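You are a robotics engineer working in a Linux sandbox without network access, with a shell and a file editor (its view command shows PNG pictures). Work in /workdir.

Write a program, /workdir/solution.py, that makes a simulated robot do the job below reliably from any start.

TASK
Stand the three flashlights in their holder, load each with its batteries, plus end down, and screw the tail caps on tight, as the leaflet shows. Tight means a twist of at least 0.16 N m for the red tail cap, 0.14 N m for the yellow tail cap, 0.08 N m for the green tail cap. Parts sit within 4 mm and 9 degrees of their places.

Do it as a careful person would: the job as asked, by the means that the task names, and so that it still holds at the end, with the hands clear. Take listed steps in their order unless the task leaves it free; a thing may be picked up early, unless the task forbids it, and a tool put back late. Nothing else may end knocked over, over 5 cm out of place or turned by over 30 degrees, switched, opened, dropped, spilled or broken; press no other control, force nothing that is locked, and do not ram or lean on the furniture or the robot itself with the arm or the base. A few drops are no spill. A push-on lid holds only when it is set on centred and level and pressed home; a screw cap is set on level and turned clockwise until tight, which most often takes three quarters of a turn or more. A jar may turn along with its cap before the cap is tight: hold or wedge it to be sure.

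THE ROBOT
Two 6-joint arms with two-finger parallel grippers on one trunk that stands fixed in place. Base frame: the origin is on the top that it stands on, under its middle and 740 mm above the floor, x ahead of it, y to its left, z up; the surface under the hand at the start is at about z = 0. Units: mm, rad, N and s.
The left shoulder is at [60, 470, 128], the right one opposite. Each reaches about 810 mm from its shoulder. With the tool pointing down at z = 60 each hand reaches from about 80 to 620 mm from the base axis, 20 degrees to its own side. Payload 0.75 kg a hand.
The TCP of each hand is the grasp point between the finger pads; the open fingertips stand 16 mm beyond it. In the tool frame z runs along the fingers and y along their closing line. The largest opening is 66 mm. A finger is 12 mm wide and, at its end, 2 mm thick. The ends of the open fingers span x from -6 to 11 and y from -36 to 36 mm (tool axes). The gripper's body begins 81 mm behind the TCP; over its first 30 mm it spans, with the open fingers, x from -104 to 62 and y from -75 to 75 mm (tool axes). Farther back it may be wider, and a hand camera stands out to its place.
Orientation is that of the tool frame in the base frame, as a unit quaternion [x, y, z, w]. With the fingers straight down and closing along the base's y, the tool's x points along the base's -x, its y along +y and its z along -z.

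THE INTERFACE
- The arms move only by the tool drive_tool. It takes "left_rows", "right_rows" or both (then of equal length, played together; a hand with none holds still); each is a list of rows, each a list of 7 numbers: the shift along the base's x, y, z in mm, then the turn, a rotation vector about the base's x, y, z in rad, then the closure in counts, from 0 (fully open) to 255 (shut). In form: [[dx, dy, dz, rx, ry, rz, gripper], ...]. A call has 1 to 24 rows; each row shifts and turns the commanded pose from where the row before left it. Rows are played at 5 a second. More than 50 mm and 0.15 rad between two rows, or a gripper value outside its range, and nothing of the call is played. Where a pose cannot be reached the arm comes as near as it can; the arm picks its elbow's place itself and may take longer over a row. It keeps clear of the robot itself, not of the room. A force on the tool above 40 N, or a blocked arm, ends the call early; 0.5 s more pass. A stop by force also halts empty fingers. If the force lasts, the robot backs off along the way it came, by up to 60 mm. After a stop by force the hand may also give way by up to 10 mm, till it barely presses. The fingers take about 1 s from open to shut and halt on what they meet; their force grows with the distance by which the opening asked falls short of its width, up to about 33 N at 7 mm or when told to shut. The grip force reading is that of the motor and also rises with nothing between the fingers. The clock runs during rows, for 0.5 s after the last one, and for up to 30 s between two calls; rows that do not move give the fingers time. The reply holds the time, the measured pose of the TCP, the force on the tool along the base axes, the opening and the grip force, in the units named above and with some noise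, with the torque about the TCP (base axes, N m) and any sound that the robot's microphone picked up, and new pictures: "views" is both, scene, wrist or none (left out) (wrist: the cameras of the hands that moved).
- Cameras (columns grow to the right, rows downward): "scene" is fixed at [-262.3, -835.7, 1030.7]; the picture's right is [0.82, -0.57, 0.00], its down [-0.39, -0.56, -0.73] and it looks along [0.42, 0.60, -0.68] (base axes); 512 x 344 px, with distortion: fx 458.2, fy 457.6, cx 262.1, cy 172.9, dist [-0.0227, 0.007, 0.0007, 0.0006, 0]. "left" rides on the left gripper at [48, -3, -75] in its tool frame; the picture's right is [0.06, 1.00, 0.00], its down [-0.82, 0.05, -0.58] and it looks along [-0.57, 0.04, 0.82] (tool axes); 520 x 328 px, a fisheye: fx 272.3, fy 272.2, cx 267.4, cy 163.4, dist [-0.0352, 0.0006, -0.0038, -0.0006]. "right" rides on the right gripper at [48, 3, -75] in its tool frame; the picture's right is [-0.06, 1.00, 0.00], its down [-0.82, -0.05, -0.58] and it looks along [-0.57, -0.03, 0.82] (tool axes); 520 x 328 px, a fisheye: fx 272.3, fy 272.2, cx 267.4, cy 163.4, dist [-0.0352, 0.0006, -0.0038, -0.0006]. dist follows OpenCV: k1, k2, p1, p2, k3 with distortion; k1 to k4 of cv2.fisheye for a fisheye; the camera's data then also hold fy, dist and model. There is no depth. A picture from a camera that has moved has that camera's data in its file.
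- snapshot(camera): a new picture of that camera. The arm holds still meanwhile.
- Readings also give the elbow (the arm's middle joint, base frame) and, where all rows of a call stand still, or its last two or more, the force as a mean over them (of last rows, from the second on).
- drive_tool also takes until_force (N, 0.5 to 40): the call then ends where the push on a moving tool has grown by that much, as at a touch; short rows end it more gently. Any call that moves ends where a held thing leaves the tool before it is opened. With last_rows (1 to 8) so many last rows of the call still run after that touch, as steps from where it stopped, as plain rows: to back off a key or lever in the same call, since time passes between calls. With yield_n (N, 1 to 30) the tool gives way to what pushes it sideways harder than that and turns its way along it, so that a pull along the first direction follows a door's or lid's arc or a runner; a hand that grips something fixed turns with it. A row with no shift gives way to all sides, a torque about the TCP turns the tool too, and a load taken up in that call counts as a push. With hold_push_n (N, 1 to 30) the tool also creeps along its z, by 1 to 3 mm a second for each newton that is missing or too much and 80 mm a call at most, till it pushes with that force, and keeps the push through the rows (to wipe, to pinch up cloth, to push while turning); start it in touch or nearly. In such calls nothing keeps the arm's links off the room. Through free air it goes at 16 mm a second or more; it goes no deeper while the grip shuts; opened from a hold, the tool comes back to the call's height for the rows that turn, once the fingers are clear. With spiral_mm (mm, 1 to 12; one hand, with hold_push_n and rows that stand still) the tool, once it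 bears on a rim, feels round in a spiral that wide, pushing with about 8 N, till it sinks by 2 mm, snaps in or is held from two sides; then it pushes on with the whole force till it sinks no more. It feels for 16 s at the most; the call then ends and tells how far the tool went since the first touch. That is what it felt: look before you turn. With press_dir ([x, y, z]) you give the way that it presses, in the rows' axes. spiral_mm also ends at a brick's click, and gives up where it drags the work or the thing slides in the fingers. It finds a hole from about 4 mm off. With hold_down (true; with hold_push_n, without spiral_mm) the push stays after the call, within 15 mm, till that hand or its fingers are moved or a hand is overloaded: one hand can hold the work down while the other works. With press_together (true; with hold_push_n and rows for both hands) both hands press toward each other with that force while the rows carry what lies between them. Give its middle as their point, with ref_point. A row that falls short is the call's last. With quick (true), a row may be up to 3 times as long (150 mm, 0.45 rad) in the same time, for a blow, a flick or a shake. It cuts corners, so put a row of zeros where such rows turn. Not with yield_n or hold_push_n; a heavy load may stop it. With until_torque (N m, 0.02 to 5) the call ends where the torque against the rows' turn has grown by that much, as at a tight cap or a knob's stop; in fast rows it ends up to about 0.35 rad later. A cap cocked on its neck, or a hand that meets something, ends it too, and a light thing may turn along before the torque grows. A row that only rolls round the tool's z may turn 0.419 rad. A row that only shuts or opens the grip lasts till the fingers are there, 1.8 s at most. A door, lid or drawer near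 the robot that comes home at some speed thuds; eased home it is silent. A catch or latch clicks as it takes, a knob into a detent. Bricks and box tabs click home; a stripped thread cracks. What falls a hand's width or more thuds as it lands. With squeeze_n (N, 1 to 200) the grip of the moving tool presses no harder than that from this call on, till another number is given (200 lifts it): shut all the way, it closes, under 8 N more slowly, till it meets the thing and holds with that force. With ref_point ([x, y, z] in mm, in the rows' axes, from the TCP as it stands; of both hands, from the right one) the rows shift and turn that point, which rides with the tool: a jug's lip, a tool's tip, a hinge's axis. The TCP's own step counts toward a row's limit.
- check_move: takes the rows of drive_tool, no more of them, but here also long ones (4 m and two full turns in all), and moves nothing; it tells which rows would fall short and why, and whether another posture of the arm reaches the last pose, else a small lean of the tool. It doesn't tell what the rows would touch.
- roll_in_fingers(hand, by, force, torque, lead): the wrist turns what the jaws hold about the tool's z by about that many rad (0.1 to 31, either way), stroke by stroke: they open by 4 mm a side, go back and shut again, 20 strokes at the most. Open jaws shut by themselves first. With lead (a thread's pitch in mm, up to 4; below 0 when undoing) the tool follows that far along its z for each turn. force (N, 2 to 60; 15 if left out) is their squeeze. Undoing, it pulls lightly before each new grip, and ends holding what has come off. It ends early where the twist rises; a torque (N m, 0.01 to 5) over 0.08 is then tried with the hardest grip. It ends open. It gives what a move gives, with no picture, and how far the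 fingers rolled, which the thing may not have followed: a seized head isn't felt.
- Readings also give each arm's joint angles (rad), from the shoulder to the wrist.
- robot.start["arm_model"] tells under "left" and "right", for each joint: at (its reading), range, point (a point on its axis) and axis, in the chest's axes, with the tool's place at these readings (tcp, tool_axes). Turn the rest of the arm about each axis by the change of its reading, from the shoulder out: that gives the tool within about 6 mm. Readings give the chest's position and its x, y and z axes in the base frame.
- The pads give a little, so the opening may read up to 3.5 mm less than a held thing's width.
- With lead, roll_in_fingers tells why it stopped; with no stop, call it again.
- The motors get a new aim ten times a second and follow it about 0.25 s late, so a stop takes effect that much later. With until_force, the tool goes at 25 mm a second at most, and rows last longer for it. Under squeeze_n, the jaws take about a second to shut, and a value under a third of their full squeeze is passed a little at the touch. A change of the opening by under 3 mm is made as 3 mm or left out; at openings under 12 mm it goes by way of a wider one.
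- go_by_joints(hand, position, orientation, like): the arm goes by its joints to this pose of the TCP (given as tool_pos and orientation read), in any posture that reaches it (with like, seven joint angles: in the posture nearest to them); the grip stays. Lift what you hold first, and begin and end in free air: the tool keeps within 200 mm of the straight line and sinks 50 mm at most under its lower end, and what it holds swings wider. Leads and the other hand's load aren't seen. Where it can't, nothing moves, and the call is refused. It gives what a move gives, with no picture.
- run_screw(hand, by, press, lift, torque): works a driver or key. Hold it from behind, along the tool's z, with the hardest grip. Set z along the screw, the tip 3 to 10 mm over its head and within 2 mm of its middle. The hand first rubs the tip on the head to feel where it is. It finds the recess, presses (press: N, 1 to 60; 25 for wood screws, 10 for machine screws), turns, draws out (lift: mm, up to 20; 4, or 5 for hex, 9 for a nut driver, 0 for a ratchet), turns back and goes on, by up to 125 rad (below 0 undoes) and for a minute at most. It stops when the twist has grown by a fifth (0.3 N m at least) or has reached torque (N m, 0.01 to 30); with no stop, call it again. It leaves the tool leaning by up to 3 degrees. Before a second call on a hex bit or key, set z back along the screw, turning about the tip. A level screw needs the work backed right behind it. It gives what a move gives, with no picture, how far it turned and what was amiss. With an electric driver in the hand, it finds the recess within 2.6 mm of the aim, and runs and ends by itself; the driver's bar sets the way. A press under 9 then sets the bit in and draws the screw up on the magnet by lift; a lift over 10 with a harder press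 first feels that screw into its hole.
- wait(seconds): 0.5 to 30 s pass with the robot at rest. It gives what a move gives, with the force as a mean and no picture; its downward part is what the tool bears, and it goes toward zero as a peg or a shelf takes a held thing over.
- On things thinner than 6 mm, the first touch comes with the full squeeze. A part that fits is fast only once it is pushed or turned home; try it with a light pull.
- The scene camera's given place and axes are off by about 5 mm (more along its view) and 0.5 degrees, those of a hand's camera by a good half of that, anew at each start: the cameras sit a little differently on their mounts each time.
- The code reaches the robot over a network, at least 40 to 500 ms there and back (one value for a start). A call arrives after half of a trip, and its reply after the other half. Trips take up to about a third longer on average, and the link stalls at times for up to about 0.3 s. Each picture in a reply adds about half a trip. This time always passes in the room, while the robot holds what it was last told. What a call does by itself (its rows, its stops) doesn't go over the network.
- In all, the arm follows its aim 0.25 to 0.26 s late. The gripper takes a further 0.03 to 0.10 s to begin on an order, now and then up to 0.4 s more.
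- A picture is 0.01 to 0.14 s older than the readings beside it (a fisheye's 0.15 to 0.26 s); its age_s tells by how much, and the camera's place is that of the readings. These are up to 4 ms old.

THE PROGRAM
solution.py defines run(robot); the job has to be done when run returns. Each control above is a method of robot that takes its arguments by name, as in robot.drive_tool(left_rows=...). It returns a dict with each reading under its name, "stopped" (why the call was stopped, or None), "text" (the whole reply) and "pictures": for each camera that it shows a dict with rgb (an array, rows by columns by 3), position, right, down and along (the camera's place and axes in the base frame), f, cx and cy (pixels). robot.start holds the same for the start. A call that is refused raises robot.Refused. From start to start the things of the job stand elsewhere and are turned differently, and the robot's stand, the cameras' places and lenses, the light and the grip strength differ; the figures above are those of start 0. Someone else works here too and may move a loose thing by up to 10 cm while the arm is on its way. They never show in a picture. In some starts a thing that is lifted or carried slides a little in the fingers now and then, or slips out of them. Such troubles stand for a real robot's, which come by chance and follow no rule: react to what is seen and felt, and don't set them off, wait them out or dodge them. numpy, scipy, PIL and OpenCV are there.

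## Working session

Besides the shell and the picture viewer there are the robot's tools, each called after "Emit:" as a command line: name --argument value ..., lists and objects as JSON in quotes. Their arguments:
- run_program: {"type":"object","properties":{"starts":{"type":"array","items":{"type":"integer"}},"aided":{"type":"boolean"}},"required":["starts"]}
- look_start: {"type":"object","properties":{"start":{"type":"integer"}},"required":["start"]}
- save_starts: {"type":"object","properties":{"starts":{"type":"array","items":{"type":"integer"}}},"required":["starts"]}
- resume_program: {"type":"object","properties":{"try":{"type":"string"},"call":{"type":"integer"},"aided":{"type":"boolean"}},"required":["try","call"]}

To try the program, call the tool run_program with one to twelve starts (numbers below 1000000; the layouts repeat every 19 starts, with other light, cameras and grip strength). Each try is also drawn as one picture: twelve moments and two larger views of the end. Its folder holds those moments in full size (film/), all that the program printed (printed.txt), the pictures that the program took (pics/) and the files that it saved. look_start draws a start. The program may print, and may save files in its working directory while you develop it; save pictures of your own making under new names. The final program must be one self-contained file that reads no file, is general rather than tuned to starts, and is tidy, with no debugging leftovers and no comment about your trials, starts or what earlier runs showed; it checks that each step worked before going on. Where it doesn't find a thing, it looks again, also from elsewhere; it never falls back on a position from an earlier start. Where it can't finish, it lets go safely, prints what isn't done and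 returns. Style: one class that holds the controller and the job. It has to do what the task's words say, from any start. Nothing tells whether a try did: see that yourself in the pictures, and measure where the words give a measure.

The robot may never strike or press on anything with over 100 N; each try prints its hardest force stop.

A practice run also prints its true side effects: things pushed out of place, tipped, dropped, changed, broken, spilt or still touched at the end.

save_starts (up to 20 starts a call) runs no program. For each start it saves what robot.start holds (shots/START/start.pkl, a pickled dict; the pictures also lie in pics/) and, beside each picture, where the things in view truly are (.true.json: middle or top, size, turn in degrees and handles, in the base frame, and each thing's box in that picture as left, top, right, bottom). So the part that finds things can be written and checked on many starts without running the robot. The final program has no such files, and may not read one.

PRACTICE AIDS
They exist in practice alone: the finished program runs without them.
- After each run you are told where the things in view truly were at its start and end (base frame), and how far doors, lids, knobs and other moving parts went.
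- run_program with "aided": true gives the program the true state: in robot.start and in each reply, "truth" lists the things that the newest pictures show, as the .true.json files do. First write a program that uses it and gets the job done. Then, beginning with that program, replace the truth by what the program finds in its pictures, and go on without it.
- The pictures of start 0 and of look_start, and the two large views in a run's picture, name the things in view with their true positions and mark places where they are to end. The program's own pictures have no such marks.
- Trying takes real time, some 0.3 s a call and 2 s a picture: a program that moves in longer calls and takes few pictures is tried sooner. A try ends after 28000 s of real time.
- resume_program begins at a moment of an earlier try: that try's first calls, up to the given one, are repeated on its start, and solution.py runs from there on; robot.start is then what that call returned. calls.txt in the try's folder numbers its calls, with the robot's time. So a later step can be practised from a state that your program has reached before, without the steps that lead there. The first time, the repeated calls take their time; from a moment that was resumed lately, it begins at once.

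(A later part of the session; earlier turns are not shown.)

Emit:
run_program --starts '[312,313,314,315,316,317,318,319,320,321,322,323]'

```text
start 312: the program ran to its end; ended at 1441 s after 722 calls; force stops 0; side effects: none; picture: runs/035_start312/film.png
truly, at the start (base frame, mm): flashlight holder middle [280.0, -137.0, 14.0], turned -153.0 degrees; red flashlight middle [335.0, -560.0, 84.0], turned 136.0 degrees; d cell middle [130.0, 78.0, 22.0], turned -95.0 degrees; d cell middle [125.0, 19.0, 22.0], turned -95.0 degrees; yellow flashlight middle [278.0, 156.0, 98.0], turned -32.0 degrees; c cell middle [310.0, -297.0, 18.0], turned -106.0 degrees; c cell middle [295.0, -347.0, 18.0], turned -106.0 degrees; c cell middle [280.0, -396.0, 18.0], turned -106.0 degrees; green flashlight middle [486.0, 112.0, 73.0], turned 105.0 degrees; penlight cell middle [138.0, 167.0, 12.0], turned -95.0 degrees; penlight cell middle [135.0, 127.0, 12.0], turned -95.0 degrees; red tail cap middle [403.0, 152.0, 12.0], turned 80.0 degrees; yellow tail cap middle [505.0, -292.0, 12.0], turned 96.0 degrees; green tail cap middle [439.0, -319.0, 12.0], turned -50.0 degrees; door plate middle [315.0, 485.0, 50.0], turned 0.0 degrees; side plate middle [315.0, 435.0, 50.0], turned 0.0 degrees
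truly, at the end (base frame, mm): flashlight holder middle [280.0, -136.0, 14.0], turned -153.0 degrees; red flashlight middle [358.0, -102.0, 94.0], turned -155.0 degrees; yellow flashlight middle [277.0, -142.0, 108.0], turned -95.0 degrees; green flashlight middle [203.0, -179.0, 83.0], turned 22.0 degrees; red tail cap middle [358.0, -102.0, 181.0], turned 40.0 degrees; yellow tail cap middle [277.0, -142.0, 209.0], turned 152.0 degrees; green tail cap middle [203.0, -179.0, 160.0], turned -25.0 degrees; door plate middle [315.0, 485.0, 50.0], turned 0.0 degrees; side plate middle [315.0, 435.0, 50.0], turned 0.0 degrees; short pot bar middle [315.0, 535.0, 25.0], turned 0.0 degrees; plate rest middle [315.0, 485.0, 11.0], turned -90.0 degrees; steel cup middle [460.0, 562.0, 35.0], turned -70.0 degrees; battery rest middle [295.0, -346.0, 4.0], turned -106.0 degrees; stove pan middle [315.0, 695.0, 11.0], turned -90.0 degrees; flame ring middle [450.0, 695.0, 8.0], turned 90.0 degrees
All three flashlights are loaded and their caps are tight.

start 313: the program ran to its end; ended at 1329 s after 759 calls; force stops 0; side effects: none; picture: runs/035_start313/film.png
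truly, at the start (base frame, mm): flashlight holder middle [202.0, -11.0, 14.0], turned 164.0 degrees; red flashlight middle [406.0, 16.0, 84.0], turned -146.0 degrees; d cell middle [247.0, 217.0, 22.0], turned -82.0 degrees; d cell middle [255.0, 158.0, 22.0], turned -82.0 degrees; yellow flashlight middle [450.0, 301.0, 98.0], turned 56.0 degrees; c cell middle [242.0, -192.0, 18.0], turned -106.0 degrees; c cell middle [227.0, -242.0, 18.0], turned -106.0 degrees; c cell middle [213.0, -292.0, 18.0], turned -106.0 degrees; green flashlight middle [337.0, 270.0, 73.0], turned 157.0 degrees; penlight cell middle [235.0, 305.0, 12.0], turned -82.0 degrees; penlight cell middle [241.0, 265.0, 12.0], turned -82.0 degrees; red tail cap middle [372.0, 176.0, 12.0], turned -89.0 degrees; yellow tail cap middle [431.0, -239.0, 12.0], turned -141.0 degrees; green tail cap middle [328.0, -154.0, 12.0], turned -94.0 degrees; battery rest middle [227.0, -241.0, 4.0], turned -106.0 degrees; battery rest middle [246.0, 226.0, 4.0], turned -82.0 degrees
truly, at the end (base frame, mm): flashlight holder middle [202.0, -11.0, 14.0], turned 164.0 degrees; red flashlight middle [282.0, -38.0, 94.0], turned 162.0 degrees; yellow flashlight middle [196.0, -13.0, 108.0], turned 102.0 degrees; green flashlight middle [116.0, 10.0, 83.0], turned 101.0 degrees; red tail cap middle [282.0, -38.0, 181.0], turned -74.0 degrees; yellow tail cap middle [196.0, -13.0, 209.0], turned -79.0 degrees; green tail cap middle [116.0, 10.0, 160.0], turned -152.0 degrees; side plate middle [315.0, 535.0, 50.0], turned 0.0 degrees; door plate middle [315.0, 585.0, 50.0], turned 0.0 degrees; short pot bar middle [315.0, 635.0, 25.0], turned 0.0 degrees; plate rest middle [315.0, 585.0, 11.0], turned -90.0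 degrees; steel cup middle [460.0, 662.0, 35.0], turned -70.0 degrees; battery rest middle [227.0, -243.0, 4.0], turned -106.0 degrees; battery rest middle [246.0, 225.0, 4.0], turned -82.0 degrees
Setback: the yellow tail cap does not go in.
All three flashlights are loaded and their caps are tight.

start 314: the program ran to its end; ended at 1570 s after 716 calls; force stops 0; side effects: none; picture: runs/035_start314/film.png
truly, at the start (base frame, mm): flashlight holder middle [222.0, -60.0, 14.0], turned -2.0 degrees; red flashlight middle [459.0, -444.0, 84.0], turned 122.0 degrees; d cell middle [266.0, 142.0, 22.0], turned -78.0 degrees; d cell middle [278.0, 84.0, 22.0], turned -78.0 degrees; yellow flashlight middle [151.0, 97.0, 98.0], turned -178.0 degrees; c cell middle [245.0, -266.0, 18.0], turned -110.0 degrees; c cell middle [227.0, -315.0, 18.0], turned -110.0 degrees; c cell middle [210.0, -363.0, 18.0], turned -110.0 degrees; green flashlight middle [448.0, 213.0, 73.0], turned -22.0 degrees; penlight cell middle [248.0, 229.0, 12.0], turned -78.0 degrees; penlight cell middle [256.0, 190.0, 12.0], turned -78.0 degrees; red tail cap middle [380.0, 218.0, 12.0], turned -11.0 degrees; yellow tail cap middle [259.0, -160.0, 12.0], turned 83.0 degrees; green tail cap middle [329.0, -276.0, 12.0], turned 26.0 degrees; battery rest middle [264.0, 151.0, 4.0], turned -78.0 degrees; battery rest middle [228.0, -314.0, 4.0], turned -110.0 degrees
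truly, at the end (base frame, mm): flashlight holder middle [222.0, -60.0, 14.0], turned -2.0 degrees; red flashlight middle [137.0, -54.0, 94.0], turned 177.0 degrees; yellow flashlight middle [227.0, -56.0, 108.0], turned 176.0 degrees; green flashlight middle [310.0, -58.0, 83.0], turned -125.0 degrees; red tail cap middle [137.0, -54.0, 181.0], turned -152.0 degrees; yellow tail cap middle [227.0, -56.0, 209.0], turned -126.0 degrees; green tail cap middle [310.0, -58.0, 160.0], turned -7.0 degrees; door plate middle [315.0, 535.0, 50.0], turned 0.0 degrees; side plate middle [315.0, 485.0, 50.0], turned 0.0 degrees; short pot bar middle [315.0, 585.0, 25.0], turned 0.0 degrees; plate rest middle [315.0, 535.0, 11.0], turned -90.0 degrees; steel cup middle [460.0, 612.0, 35.0], turned -70.0 degrees; battery rest middle [227.0, -314.0, 4.0], turned -110.0 degrees
Setback: the green flashlight is not seen where it was expected.
All three flashlights are loaded and their caps are tight.

start 315: the program ran to its end; ended at 1453 s after 725 calls; force stops 0; side effects: none; picture: runs/035_start315/film.png
truly, at the start (base frame, mm): flashlight holder middle [308.0, 22.0, 14.0], turned -101.0 degrees; red flashlight middle [457.0, -120.0, 84.0], turned -1.0 degrees; d cell middle [258.0, 319.0, 22.0], turned -88.0 degrees; d cell middle [260.0, 260.0, 22.0], turned -88.0 degrees; yellow flashlight middle [425.0, 250.0, 98.0], turned 87.0 degrees; c cell middle [301.0, -178.0, 18.0], turned -97.0 degrees; c cell middle [295.0, -229.0, 18.0], turned -97.0 degrees; c cell middle [288.0, -280.0, 18.0], turned -97.0 degrees; green flashlight middle [149.0, 146.0, 73.0], turned -103.0 degrees; penlight cell middle [256.0, 408.0, 12.0], turned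 -88.0 degrees; penlight cell middle [257.0, 368.0, 12.0], turned -88.0 degrees; red tail cap middle [425.0, 177.0, 12.0], turned -90.0 degrees; yellow tail cap middle [167.0, -100.0, 12.0], turned 49.0 degrees; green tail cap middle [197.0, -376.0, 12.0], turned -135.0 degrees; battery rest middle [258.0, 329.0, 4.0], turned -88.0 degrees; battery rest middle [295.0, -228.0, 4.0], turned -97.0 degrees
truly, at the end (base frame, mm): flashlight holder middle [308.0, 22.0, 14.0], turned -101.0 degrees; red flashlight middle [345.0, 134.0, 49.0], turned -16.0 degrees; d cell middle [258.0, 319.0, 22.0], turned -88.0 degrees; d cell middle [260.0, 260.0, 22.0], turned -88.0 degrees; yellow flashlight middle [311.0, 17.0, 108.0], turned -162.0 degrees; green flashlight middle [295.0, -65.0, 83.0], turned -105.0 degrees; red tail cap middle [425.0, 177.0, 12.0], turned -90.0 degrees; yellow tail cap middle [311.0, 17.0, 209.0], turned -135.0 degrees; green tail cap middle [295.0, -65.0, 160.0], turned -85.0 degrees; side plate middle [315.0, 585.0, 50.0], turned 0.0 degrees; door plate middle [315.0, 635.0, 50.0], turned 0.0 degrees; plate rest middle [315.0, 635.0, 11.0], turned -90.0 degrees; battery rest middle [258.0, 329.0, 4.0], turned -88.0 degrees; battery rest middle [294.0, -228.0, 4.0], turned -98.0 degrees; steel cup middle [460.0, 712.0, 35.0], turned -70.0 degrees
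Setback: the right arm was stopped in row 18 (right hand): the held thing left the tool; the commanded pose is now the measured one.
Setback: no way was found to handle the red flashlight.
Setback: no way was found to handle the red flashlight.
Setback: no way was found to handle the red flashlight.
Setback: no way was found to handle the red flashlight.
Setback: the red flashlight is not seen where it was expected.
Setback: the red flashlight is not seen where it was expected.
Setback: the red flashlight is not seen where it was expected.
Setback: the red flashlight is not seen where it was expected.
Setback: the red flashlight is not seen where it was expected.
Setback: the right arm was stopped in row 8 (right hand): the held thing left the tool; the commanded pose is now the measured one.
Not done: red flashlight, red tail cap, D cell 1, D cell 2

start 316: the program ran to its end; ended at 1592 s after 793 calls; force stops 0; side effects: none; picture: runs/035_start316/film.png
truly, at the start (base frame, mm): flashlight holder middle [302.0, -15.0, 14.0], turned -87.0 degrees; red flashlight middle [191.0, -68.0, 84.0], turned 61.0 degrees; d cell middle [275.0, 276.0, 22.0], turned -87.0 degrees; d cell middle [279.0, 217.0, 22.0], turned -87.0 degrees; yellow flashlight middle [413.0, 29.0, 98.0], turned -86.0 degrees; c cell middle [172.0, -208.0, 18.0], turned -126.0 degrees; c cell middle [142.0, -249.0, 18.0], turned -126.0 degrees; c cell middle [111.0, -291.0, 18.0], turned -126.0 degrees; green flashlight middle [442.0, 297.0, 73.0], turned 41.0 degrees; penlight cell middle [270.0, 365.0, 12.0], turned -87.0 degrees; penlight cell middle [272.0, 325.0, 12.0], turned -87.0 degrees; red tail cap middle [415.0, 228.0, 12.0], turned -168.0 degrees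; yellow tail cap middle [427.0, -341.0, 12.0], turned 27.0 degrees; green tail cap middle [468.0, -95.0, 12.0], turned 154.0 degrees; battery rest middle [275.0, 285.0, 4.0], turned -87.0 degrees; flashlight leaflet middle [636.0, -9.0, 133.0], turned -89.0 degrees
truly, at the end (base frame, mm): flashlight holder middle [302.0, -15.0, 14.0], turned -87.0 degrees; red flashlight middle [302.0, 70.0, 94.0], turned 90.0 degrees; yellow flashlight middle [306.0, -20.0, 108.0], turned -89.0 degrees; green flashlight middle [310.0, -103.0, 83.0], turned -29.0 degrees; red tail cap middle [302.0, 70.0, 181.0], turned -174.0 degrees; yellow tail cap middle [306.0, -20.0, 209.0], turned 87.0 degrees; green tail cap middle [310.0, -103.0, 160.0], turned -175.0 degrees; battery rest middle [275.0, 286.0, 4.0], turned -87.0 degrees; battery rest middle [141.0, -250.0, 4.0], turned -126.0 degrees
All three flashlights are loaded and their caps are tight.

start 317: the program ran to its end; ended at 1338 s after 732 calls; force stops 0; side effects: none; picture: runs/035_start317/film.png
truly, at the start (base frame, mm): flashlight holder middle [130.0, -137.0, 14.0], turned -166.0 degrees; red flashlight middle [384.0, -273.0, 84.0], turned 174.0 degrees; d cell middle [121.0, 151.0, 22.0], turned -104.0 degrees; d cell middle [106.0, 94.0, 22.0], turned -104.0 degrees; yellow flashlight middle [129.0, 3.0, 98.0], turned 20.0 degrees; c cell middle [250.0, -314.0, 18.0], turned -68.0 degrees; c cell middle [270.0, -362.0, 18.0], turned -68.0 degrees; c cell middle [290.0, -410.0, 18.0], turned -68.0 degrees; green flashlight middle [360.0, 293.0, 73.0], turned 58.0 degrees; penlight cell middle [142.0, 238.0, 12.0], turned -104.0 degrees; penlight cell middle [133.0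, 199.0, 12.0], turned -104.0 degrees; red tail cap middle [301.0, 73.0, 12.0], turned 152.0 degrees; yellow tail cap middle [76.0, -318.0, 12.0], turned 18.0 degrees; green tail cap middle [308.0, -71.0, 12.0], turned -99.0 degrees; side plate middle [265.0, 485.0, 50.0], turned 0.0 degrees; door plate middle [265.0, 535.0, 50.0], turned 0.0 degrees
truly, at the end (base frame, mm): flashlight holder middle [130.0, -137.0, 14.0], turned -166.0 degrees; red flashlight middle [213.0, -121.0, 94.0], turned -169.0 degrees; yellow flashlight middle [126.0, -142.0, 108.0], turned 11.0 degrees; green flashlight middle [45.0, -162.0, 83.0], turned 70.0 degrees; red tail cap middle [213.0, -121.0, 181.0], turned 127.0 degrees; yellow tail cap middle [126.0, -142.0, 209.0], turned 5.0 degrees; green tail cap middle [45.0, -162.0, 160.0], turned -45.0 degrees; door plate middle [265.0, 535.0, 50.0], turned 0.0 degrees; side plate middle [265.0, 485.0, 50.0], turned 0.0 degrees; plate rest middle [265.0, 535.0, 11.0], turned -90.0 degrees; battery rest middle [270.0, -362.0, 4.0], turned -68.0 degrees
All three flashlights are loaded and their caps are tight.

start 318: the program ran to its end; ended at 1366 s after 770 calls; force stops 0; side effects: none; picture: runs/035_start318/film.png
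truly, at the start (base frame, mm): flashlight holder middle [335.0, -31.0, 14.0], turned -94.0 degrees; red flashlight middle [463.0, -207.0, 84.0], turned 173.0 degrees; d cell middle [308.0, 245.0, 22.0], turned -94.0 degrees; d cell middle [303.0, 186.0, 22.0], turned -94.0 degrees; yellow flashlight middle [144.0, -68.0, 98.0], turned 118.0 degrees; c cell middle [161.0, -193.0, 18.0], turned -113.0 degrees; c cell middle [141.0, -241.0, 18.0], turned -113.0 degrees; c cell middle [121.0, -288.0, 18.0], turned -113.0 degrees; green flashlight middle [218.0, 74.0, 73.0], turned -81.0 degrees; penlight cell middle [314.0, 334.0, 12.0], turned -94.0 degrees; penlight cell middle [311.0, 294.0, 12.0], turned -94.0 degrees; red tail cap middle [448.0, -95.0, 12.0], turned -85.0 degrees; yellow tail cap middle [343.0, -257.0, 12.0], turned 40.0 degrees; green tail cap middle [453.0, -370.0, 12.0], turned -171.0 degrees; battery rest middle [308.0, 254.0, 4.0], turned -94.0 degrees; battery rest middle [141.0, -240.0, 4.0], turned -113.0 degrees
truly, at the end (base frame, mm): flashlight holder middle [335.0, -31.0, 14.0], turned -94.0 degrees; red flashlight middle [345.0, 54.0, 94.0], turned -156.0 degrees; yellow flashlight middle [339.0, -36.0, 108.0], turned -36.0 degrees; green flashlight middle [333.0, -119.0, 83.0], turned -158.0 degrees; red tail cap middle [345.0, 54.0, 181.0], turned -54.0 degrees; yellow tail cap middle [339.0, -36.0, 209.0], turned 18.0 degrees; green tail cap middle [333.0, -119.0, 160.0], turned -67.0 degrees; side plate middle [315.0, 535.0, 50.0], turned 0.0 degrees; door plate middle [315.0, 585.0, 50.0], turned 0.0 degrees; plate rest middle [315.0, 585.0, 11.0], turned -90.0 degrees; steel cup middle [460.0, 662.0, 35.0], turned -70.0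 degrees; battery rest middle [308.0, 256.0, 4.0], turned -94.0 degrees
Setback: the left arm can't reach that far.
All three flashlights are loaded and their caps are tight.

start 319: the program ran to its end; ended at 1460 s after 748 calls; force stops 0; side effects: none; picture: runs/035_start319/film.png
truly, at the start (base frame, mm): flashlight holder middle [151.0, -232.0, 14.0], turned -130.0 degrees; red flashlight middle [463.0, -331.0, 84.0], turned -169.0 degrees; d cell middle [256.0, 52.0, 22.0], turned -114.0 degrees; d cell middle [232.0, -2.0, 22.0], turned -114.0 degrees; yellow flashlight middle [450.0, 52.0, 98.0], turned -56.0 degrees; c cell middle [296.0, -463.0, 18.0], turned -91.0 degrees; c cell middle [295.0, -515.0, 18.0], turned -91.0 degrees; c cell middle [295.0, -566.0, 18.0], turned -91.0 degrees; green flashlight middle [384.0, 166.0, 73.0], turned -145.0 degrees; penlight cell middle [293.0, 133.0, 12.0], turned -114.0 degrees; penlight cell middle [276.0, 97.0, 12.0], turned -114.0 degrees; red tail cap middle [430.0, -242.0, 12.0], turned -139.0 degrees; yellow tail cap middle [369.0, -396.0, 12.0], turned -168.0 degrees; green tail cap middle [215.0, -594.0, 12.0], turned 57.0 degrees; door plate middle [315.0, 385.0, 50.0], turned 0.0 degrees; steel cup middle [460.0, 462.0, 35.0], turned -70.0 degrees
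truly, at the end (base frame, mm): flashlight holder middle [151.0, -232.0, 14.0], turned -130.0 degrees; red flashlight middle [209.0, -170.0, 94.0], turned -132.0 degrees; yellow flashlight middle [151.0, -238.0, 108.0], turned -133.0 degrees; green flashlight middle [97.0, -302.0, 83.0], turned 107.0 degrees; red tail cap middle [209.0, -170.0, 181.0], turned 139.0 degrees; yellow tail cap middle [151.0, -238.0, 209.0], turned -116.0 degrees; green tail cap middle [97.0, -302.0, 160.0], turned -176.0 degrees; short pot bar middle [315.0, 435.0, 25.0], turned 0.0 degrees; side plate middle [315.0, 335.0, 50.0], turned 0.0 degrees; battery rest middle [295.0, -514.0, 4.0], turned -91.0 degrees; plate rest middle [315.0, 385.0, 11.0], turned -90.0 degrees; stove pan middle [315.0, 595.0, 11.0], turned -90.0 degrees; steel cup middle [460.0, 462.0, 35.0], turned -70.0 degrees; flame ring middle [450.0, 595.0, 8.0], turned 90.0 degrees; spirit burner middle [455.0, 710.0, 19.0], turned 90.0 degrees
Setback: the left arm is held up.
All three flashlights are loaded and their caps are tight.

start 320: the program ran to its end; ended at 1632 s after 794 calls; force stops 0; side effects: none; picture: runs/035_start320/film.png
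truly, at the start (base frame, mm): flashlight holder middle [188.0, -21.0, 14.0], turned -66.0 degrees; red flashlight middle [154.0, -220.0, 84.0], turned 64.0 degrees; d cell middle [192.0, 260.0, 22.0], turned -108.0 degrees; d cell middle [173.0, 204.0, 22.0], turned -108.0 degrees; yellow flashlight middle [464.0, 184.0, 98.0], turned 64.0 degrees; c cell middle [269.0, -244.0, 18.0], turned -82.0 degrees; c cell middle [276.0, -295.0, 18.0], turned -82.0 degrees; c cell middle [283.0, -346.0, 18.0], turned -82.0 degrees; green flashlight middle [399.0, 296.0, 73.0], turned 75.0 degrees; penlight cell middle [219.0, 345.0, 12.0], turned -108.0 degrees; penlight cell middle [207.0, 307.0, 12.0], turned -108.0 degrees; red tail cap middle [367.0, -98.0, 12.0], turned -147.0 degrees; yellow tail cap middle [428.0, -207.0, 12.0], turned 130.0 degrees; green tail cap middle [347.0, -1.0, 12.0], turned -156.0 degrees; flashlight leaflet middle [603.0, -110.0, 133.0], turned -82.0 degrees; battery rest middle [276.0, -294.0, 4.0], turned -82.0 degrees
truly, at the end (base frame, mm): flashlight holder middle [188.0, -21.0, 14.0], turned -66.0 degrees; red flashlight middle [157.0, 58.0, 94.0], turned -129.0 degrees; yellow flashlight middle [194.0, -24.0, 108.0], turned -129.0 degrees; green flashlight middle [227.0, -100.0, 83.0], turned -10.0 degrees; red tail cap middle [157.0, 58.0, 181.0], turned -102.0 degrees; yellow tail cap middle [194.0, -24.0, 209.0], turned 160.0 degrees; green tail cap middle [227.0, -100.0, 160.0], turned -117.0 degrees; side plate middle [315.0, 535.0, 50.0], turned 0.0 degrees; door plate middle [315.0, 585.0, 50.0], turned 0.0 degrees; plate rest middle [315.0, 585.0, 11.0], turned -90.0 degrees; battery rest middle [276.0, -294.0, 4.0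], turned -82.0 degrees; steel cup middle [460.0, 662.0, 35.0], turned -70.0 degrees; battery rest middle [195.0, 270.0, 4.0], turned -108.0 degrees
Setback: the red flashlight does not go in.
Setback: the right arm was stopped in row 7 (right hand): the held thing left the tool; the commanded pose is now the measured one.
All three flashlights are loaded and their caps are tight.

start 321: the program ran to its end; ended at 1400 s after 735 calls; force stops 0; side effects: none; picture: runs/035_start321/film.png
truly, at the start (base frame, mm): flashlight holder middle [201.0, 10.0, 14.0], turned 4.0 degrees; red flashlight middle [467.0, -349.0, 84.0], turned 1.0 degrees; d cell middle [262.0, 243.0, 22.0], turned -90.0 degrees; d cell middle [261.0, 183.0, 22.0], turned -90.0 degrees; yellow flashlight middle [357.0, 177.0, 98.0], turned -59.0 degrees; c cell middle [239.0, -104.0, 18.0], turned -83.0 degrees; c cell middle [245.0, -156.0, 18.0], turned -83.0 degrees; c cell middle [251.0, -207.0, 18.0], turned -83.0 degrees; green flashlight middle [23.0, 164.0, 73.0], turned -67.0 degrees; penlight cell middle [262.0, 332.0, 12.0], turned -90.0 degrees; penlight cell middle [262.0, 292.0, 12.0], turned -90.0 degrees; red tail cap middle [346.0, -123.0, 12.0], turned -63.0 degrees; yellow tail cap middle [206.0, -396.0, 12.0], turned 85.0 degrees; green tail cap middle [379.0, -193.0, 12.0], turned -166.0 degrees; battery rest middle [245.0, -155.0, 4.0], turned -83.0 degrees; battery rest middle [262.0, 252.0, 4.0], turned -90.0 degrees
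truly, at the end (base frame, mm): flashlight holder middle [201.0, 10.0, 14.0], turned 4.0 degrees; red flashlight middle [116.0, 8.0, 94.0], turned 62.0 degrees; yellow flashlight middle [205.0, 14.0, 108.0], turned -177.0 degrees; green flashlight middle [288.0, 20.0, 83.0], turned -60.0 degrees; red tail cap middle [116.0, 8.0, 181.0], turned -113.0 degrees; yellow tail cap middle [205.0, 14.0, 209.0], turned -22.0 degrees; green tail cap middle [288.0, 20.0, 160.0], turned -108.0 degrees; side plate middle [265.0, 535.0, 50.0], turned 0.0 degrees; door plate middle [265.0, 585.0, 50.0], turned 0.0 degrees; plate rest middle [265.0, 585.0, 11.0], turned -90.0 degrees; short pot bar middle [265.0, 635.0, 25.0], turned 0.0 degrees; steel cup middle [410.0, 662.0, 35.0], turned -70.0 degrees; battery rest middle [262.0, 253.0, 4.0], turned -90.0 degrees
Setback: the green tail cap does not go in.
All three flashlights are loaded and their caps are tight.

start 322: the program ran to its end; ended at 1537 s after 770 calls; force stops 0; side effects: none; picture: runs/035_start322/film.png
truly, at the start (base frame, mm): flashlight holder middle [300.0, 25.0, 14.0], turned -90.0 degrees; red flashlight middle [169.0, 7.0, 84.0], turned -12.0 degrees; d cell middle [137.0, 160.0, 22.0], turned -103.0 degrees; d cell middle [124.0, 102.0, 22.0], turned -103.0 degrees; yellow flashlight middle [433.0, 461.0, 98.0], turned 173.0 degrees; c cell middle [245.0, -174.0, 18.0], turned -60.0 degrees; c cell middle [271.0, -219.0, 18.0], turned -60.0 degrees; c cell middle [298.0, -263.0, 18.0], turned -60.0 degrees; green flashlight middle [420.0, 310.0, 73.0], turned 136.0 degrees; penlight cell middle [156.0, 247.0, 12.0], turned -103.0 degrees; penlight cell middle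 [148.0, 208.0, 12.0], turned -103.0 degrees; red tail cap middle [414.0, 27.0, 12.0], turned -26.0 degrees; yellow tail cap middle [451.0, -139.0, 12.0], turned 159.0 degrees; green tail cap middle [142.0, -98.0, 12.0], turned 64.0 degrees; battery rest middle [271.0, -218.0, 4.0], turned -60.0 degrees; battery rest middle [139.0, 169.0, 4.0], turned -103.0 degrees
truly, at the end (base frame, mm): flashlight holder middle [300.0, 25.0, 14.0], turned -90.0 degrees; red flashlight middle [304.0, 110.0, 94.0], turned 28.0 degrees; yellow flashlight middle [304.0, 20.0, 108.0], turned -93.0 degrees; green flashlight middle [304.0, -63.0, 83.0], turned 26.0 degrees; red tail cap middle [304.0, 110.0, 181.0], turned -39.0 degrees; yellow tail cap middle [304.0, 20.0, 209.0], turned 58.0 degrees; green tail cap middle [304.0, -63.0, 160.0], turned 68.0 degrees
Setback: the left arm was stopped in row 10 (left hand): the held thing left the tool; the commanded pose is now the measured one.
All three flashlights are loaded and their caps are tight.

start 323: the program ran to its end; ended at 1476 s after 774 calls; force stops 0; side effects: none; picture: runs/035_start323/film.png
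truly, at the start (base frame, mm): flashlight holder middle [309.0, -76.0, 14.0], turned -87.0 degrees; red flashlight middle [181.0, -400.0, 84.0], turned -123.0 degrees; d cell middle [256.0, 227.0, 22.0], turned -116.0 degrees; d cell middle [230.0, 174.0, 22.0], turned -116.0 degrees; yellow flashlight middle [142.0, -18.0, 98.0], turned 9.0 degrees; c cell middle [141.0, -162.0, 18.0], turned -94.0 degrees; c cell middle [138.0, -213.0, 18.0], turned -94.0 degrees; c cell middle [134.0, -265.0, 18.0], turned -94.0 degrees; green flashlight middle [201.0, 92.0, 73.0], turned 47.0 degrees; penlight cell middle [294.0, 307.0, 12.0], turned -116.0 degrees; penlight cell middle [277.0, 271.0, 12.0], turned -116.0 degrees; red tail cap middle [414.0, 241.0, 12.0], turned 117.0 degrees; yellow tail cap middle [320.0, -360.0, 12.0], turned -141.0 degrees; green tail cap middle [461.0, -121.0, 12.0], turned -170.0 degrees; battery rest middle [260.0, 235.0, 4.0], turned -116.0 degrees; flashlight leaflet middle [628.0, -12.0, 133.0], turned -97.0 degrees
truly, at the end (base frame, mm): flashlight holder middle [309.0, -75.0, 14.0], turned -87.0 degrees; red flashlight middle [309.0, 10.0, 94.0], turned 90.0 degrees; yellow flashlight middle [313.0, -80.0, 108.0], turned -29.0 degrees; green flashlight middle [317.0, -163.0, 83.0], turned -31.0 degrees; red tail cap middle [309.0, 10.0, 181.0], turned 139.0 degrees; yellow tail cap middle [313.0, -80.0, 209.0], turned 170.0 degrees; green tail cap middle [317.0, -163.0, 160.0], turned -110.0 degrees; door plate middle [315.0, 535.0, 50.0], turned 0.0 degrees; side plate middle [315.0, 485.0, 50.0], turned 0.0 degrees; short pot bar middle [315.0, 585.0, 25.0], turned 0.0 degrees; plate rest middle [315.0, 535.0, 11.0],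 turned -90.0 degrees; steel cup middle [460.0, 612.0, 35.0], turned -70.0 degrees; battery rest middle [260.0, 236.0, 4.0], turned -116.0 degrees; stove pan middle [315.0, 745.0, 11.0], turned -90.0 degrees
Setback: the left arm was stopped in row 6 (left hand): the held thing left the tool; the commanded pose is now the measured one.
All three flashlights are loaded and their caps are tight.
```

```bash
cd /workdir; cmp solution.py /tmp/final_035.py && echo same; ls runs/035_start315 runs/035_start315/film; ls runs/035_start315/pics | wc -l; grep -n "left the tool" runs/035_start315/calls.txt | cut -c1-200; head -5 runs/035_start315/calls.txt | cut -c1-200; ls runs/035_start315/pics | grep png | head -70 | tr '\n' ' '
```

```text
same
runs/035_start315:
calls.txt
film
film.png
pics
printed.txt
solution.py

runs/035_start315/film:
00_0s.png
01_39s.png
02_113s.png
03_165s.png
04_242s.png
05_344s.png
06_485s.png
07_672s.png
08_925s.png
09_1082s.png
10_1264s.png
11_1453s.png
426
1 2.8 s drive_tool
2 4.8 s drive_tool
3 7.9 s drive_tool
4 8.8 s go_by_joints
5 9.6 s drive_tool
000_left.png 000_right.png 000_scene.png 013_left.png 015_left.png 018_left.png 021_left.png 023_left.png 026_left.png 028_left.png 032_right.png 035_right.png 037_right.png 040_right.png 042_right.png 045_right.png 047_right.png 051_left.png 054_left.png 056_left.png 061_left.png 063_left.png 066_left.png 073_left.png 079_right.png 083_right.png 085_right.png 090_right.png 094_right.png 095_left.png 098_right.png 099_left.png 101_right.png 102_left.png 106_right.png 107_left.png 111_right.png 112_left.png 116_right.png 118_right.png 120_right.png 125_right.png 137_left.png 140_left.png 143_left.png 148_right.png 160_left.png 163_left.png 166_left.png 171_left.png 177_left.png 178_right.png 182_left.png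 183_right.png 189_left.png 190_right.png 195_left.png 196_right.png 199_left.png 200_right.png 203_left.png 204_right.png 209_left.png 210_right.png 216_left.png 224_left.png 228_left.png 230_left.png 234_right.png 238_left.png 
```

View /workdir/runs/035_start315/film.png

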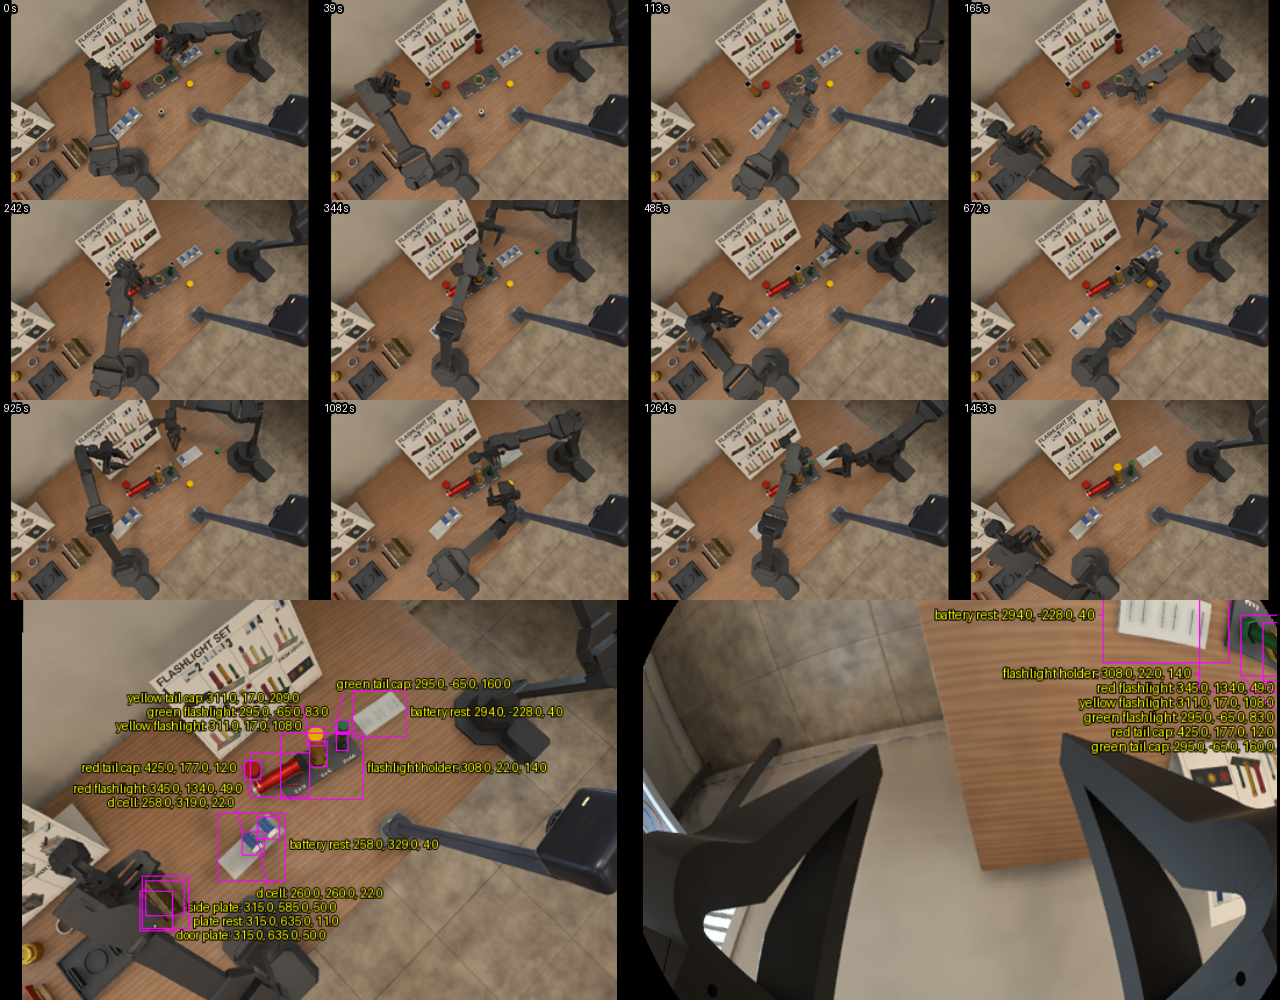

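```bash
cd /workdir && cmp solution.py /tmp/final_035.py && echo "same as tested" ; python -m py_compile solution.py && echo compiles; wc -l solution.py; grep -nE "^class |^def run|^import|^from" solution.py; echo "--- file access / leftovers:"; grep -nE "open\(|pickle|np\.load|imread|imwrite|truth|TODO|DEBUG" solution.py; echo "--- prints:"; grep -n "print(" solution.py; ls -d */ | head -50
```

```text
same as tested
compiles
2072 solution.py
8:from contextlib import suppress
9:from itertools import product
11:import cv2
12:import numpy as np
13:from scipy import ndimage
14:from scipy.sparse.csgraph import dijkstra
15:from scipy.spatial.transform import Rotation
18:class Bag:
83:class Mishap(Exception):
857:class FlashlightJob:
2071:def run(robot):
--- file access / leftovers:
--- prints:
2019:                print(f"Setback: {mishap}.")
2068:        print("Not done: " + ", ".join(undone) if undone else "All three flashlights are loaded and their caps are tight.")
__pycache__/
dev/
pics/
runs/
shots/
src/
start0/
v/
```

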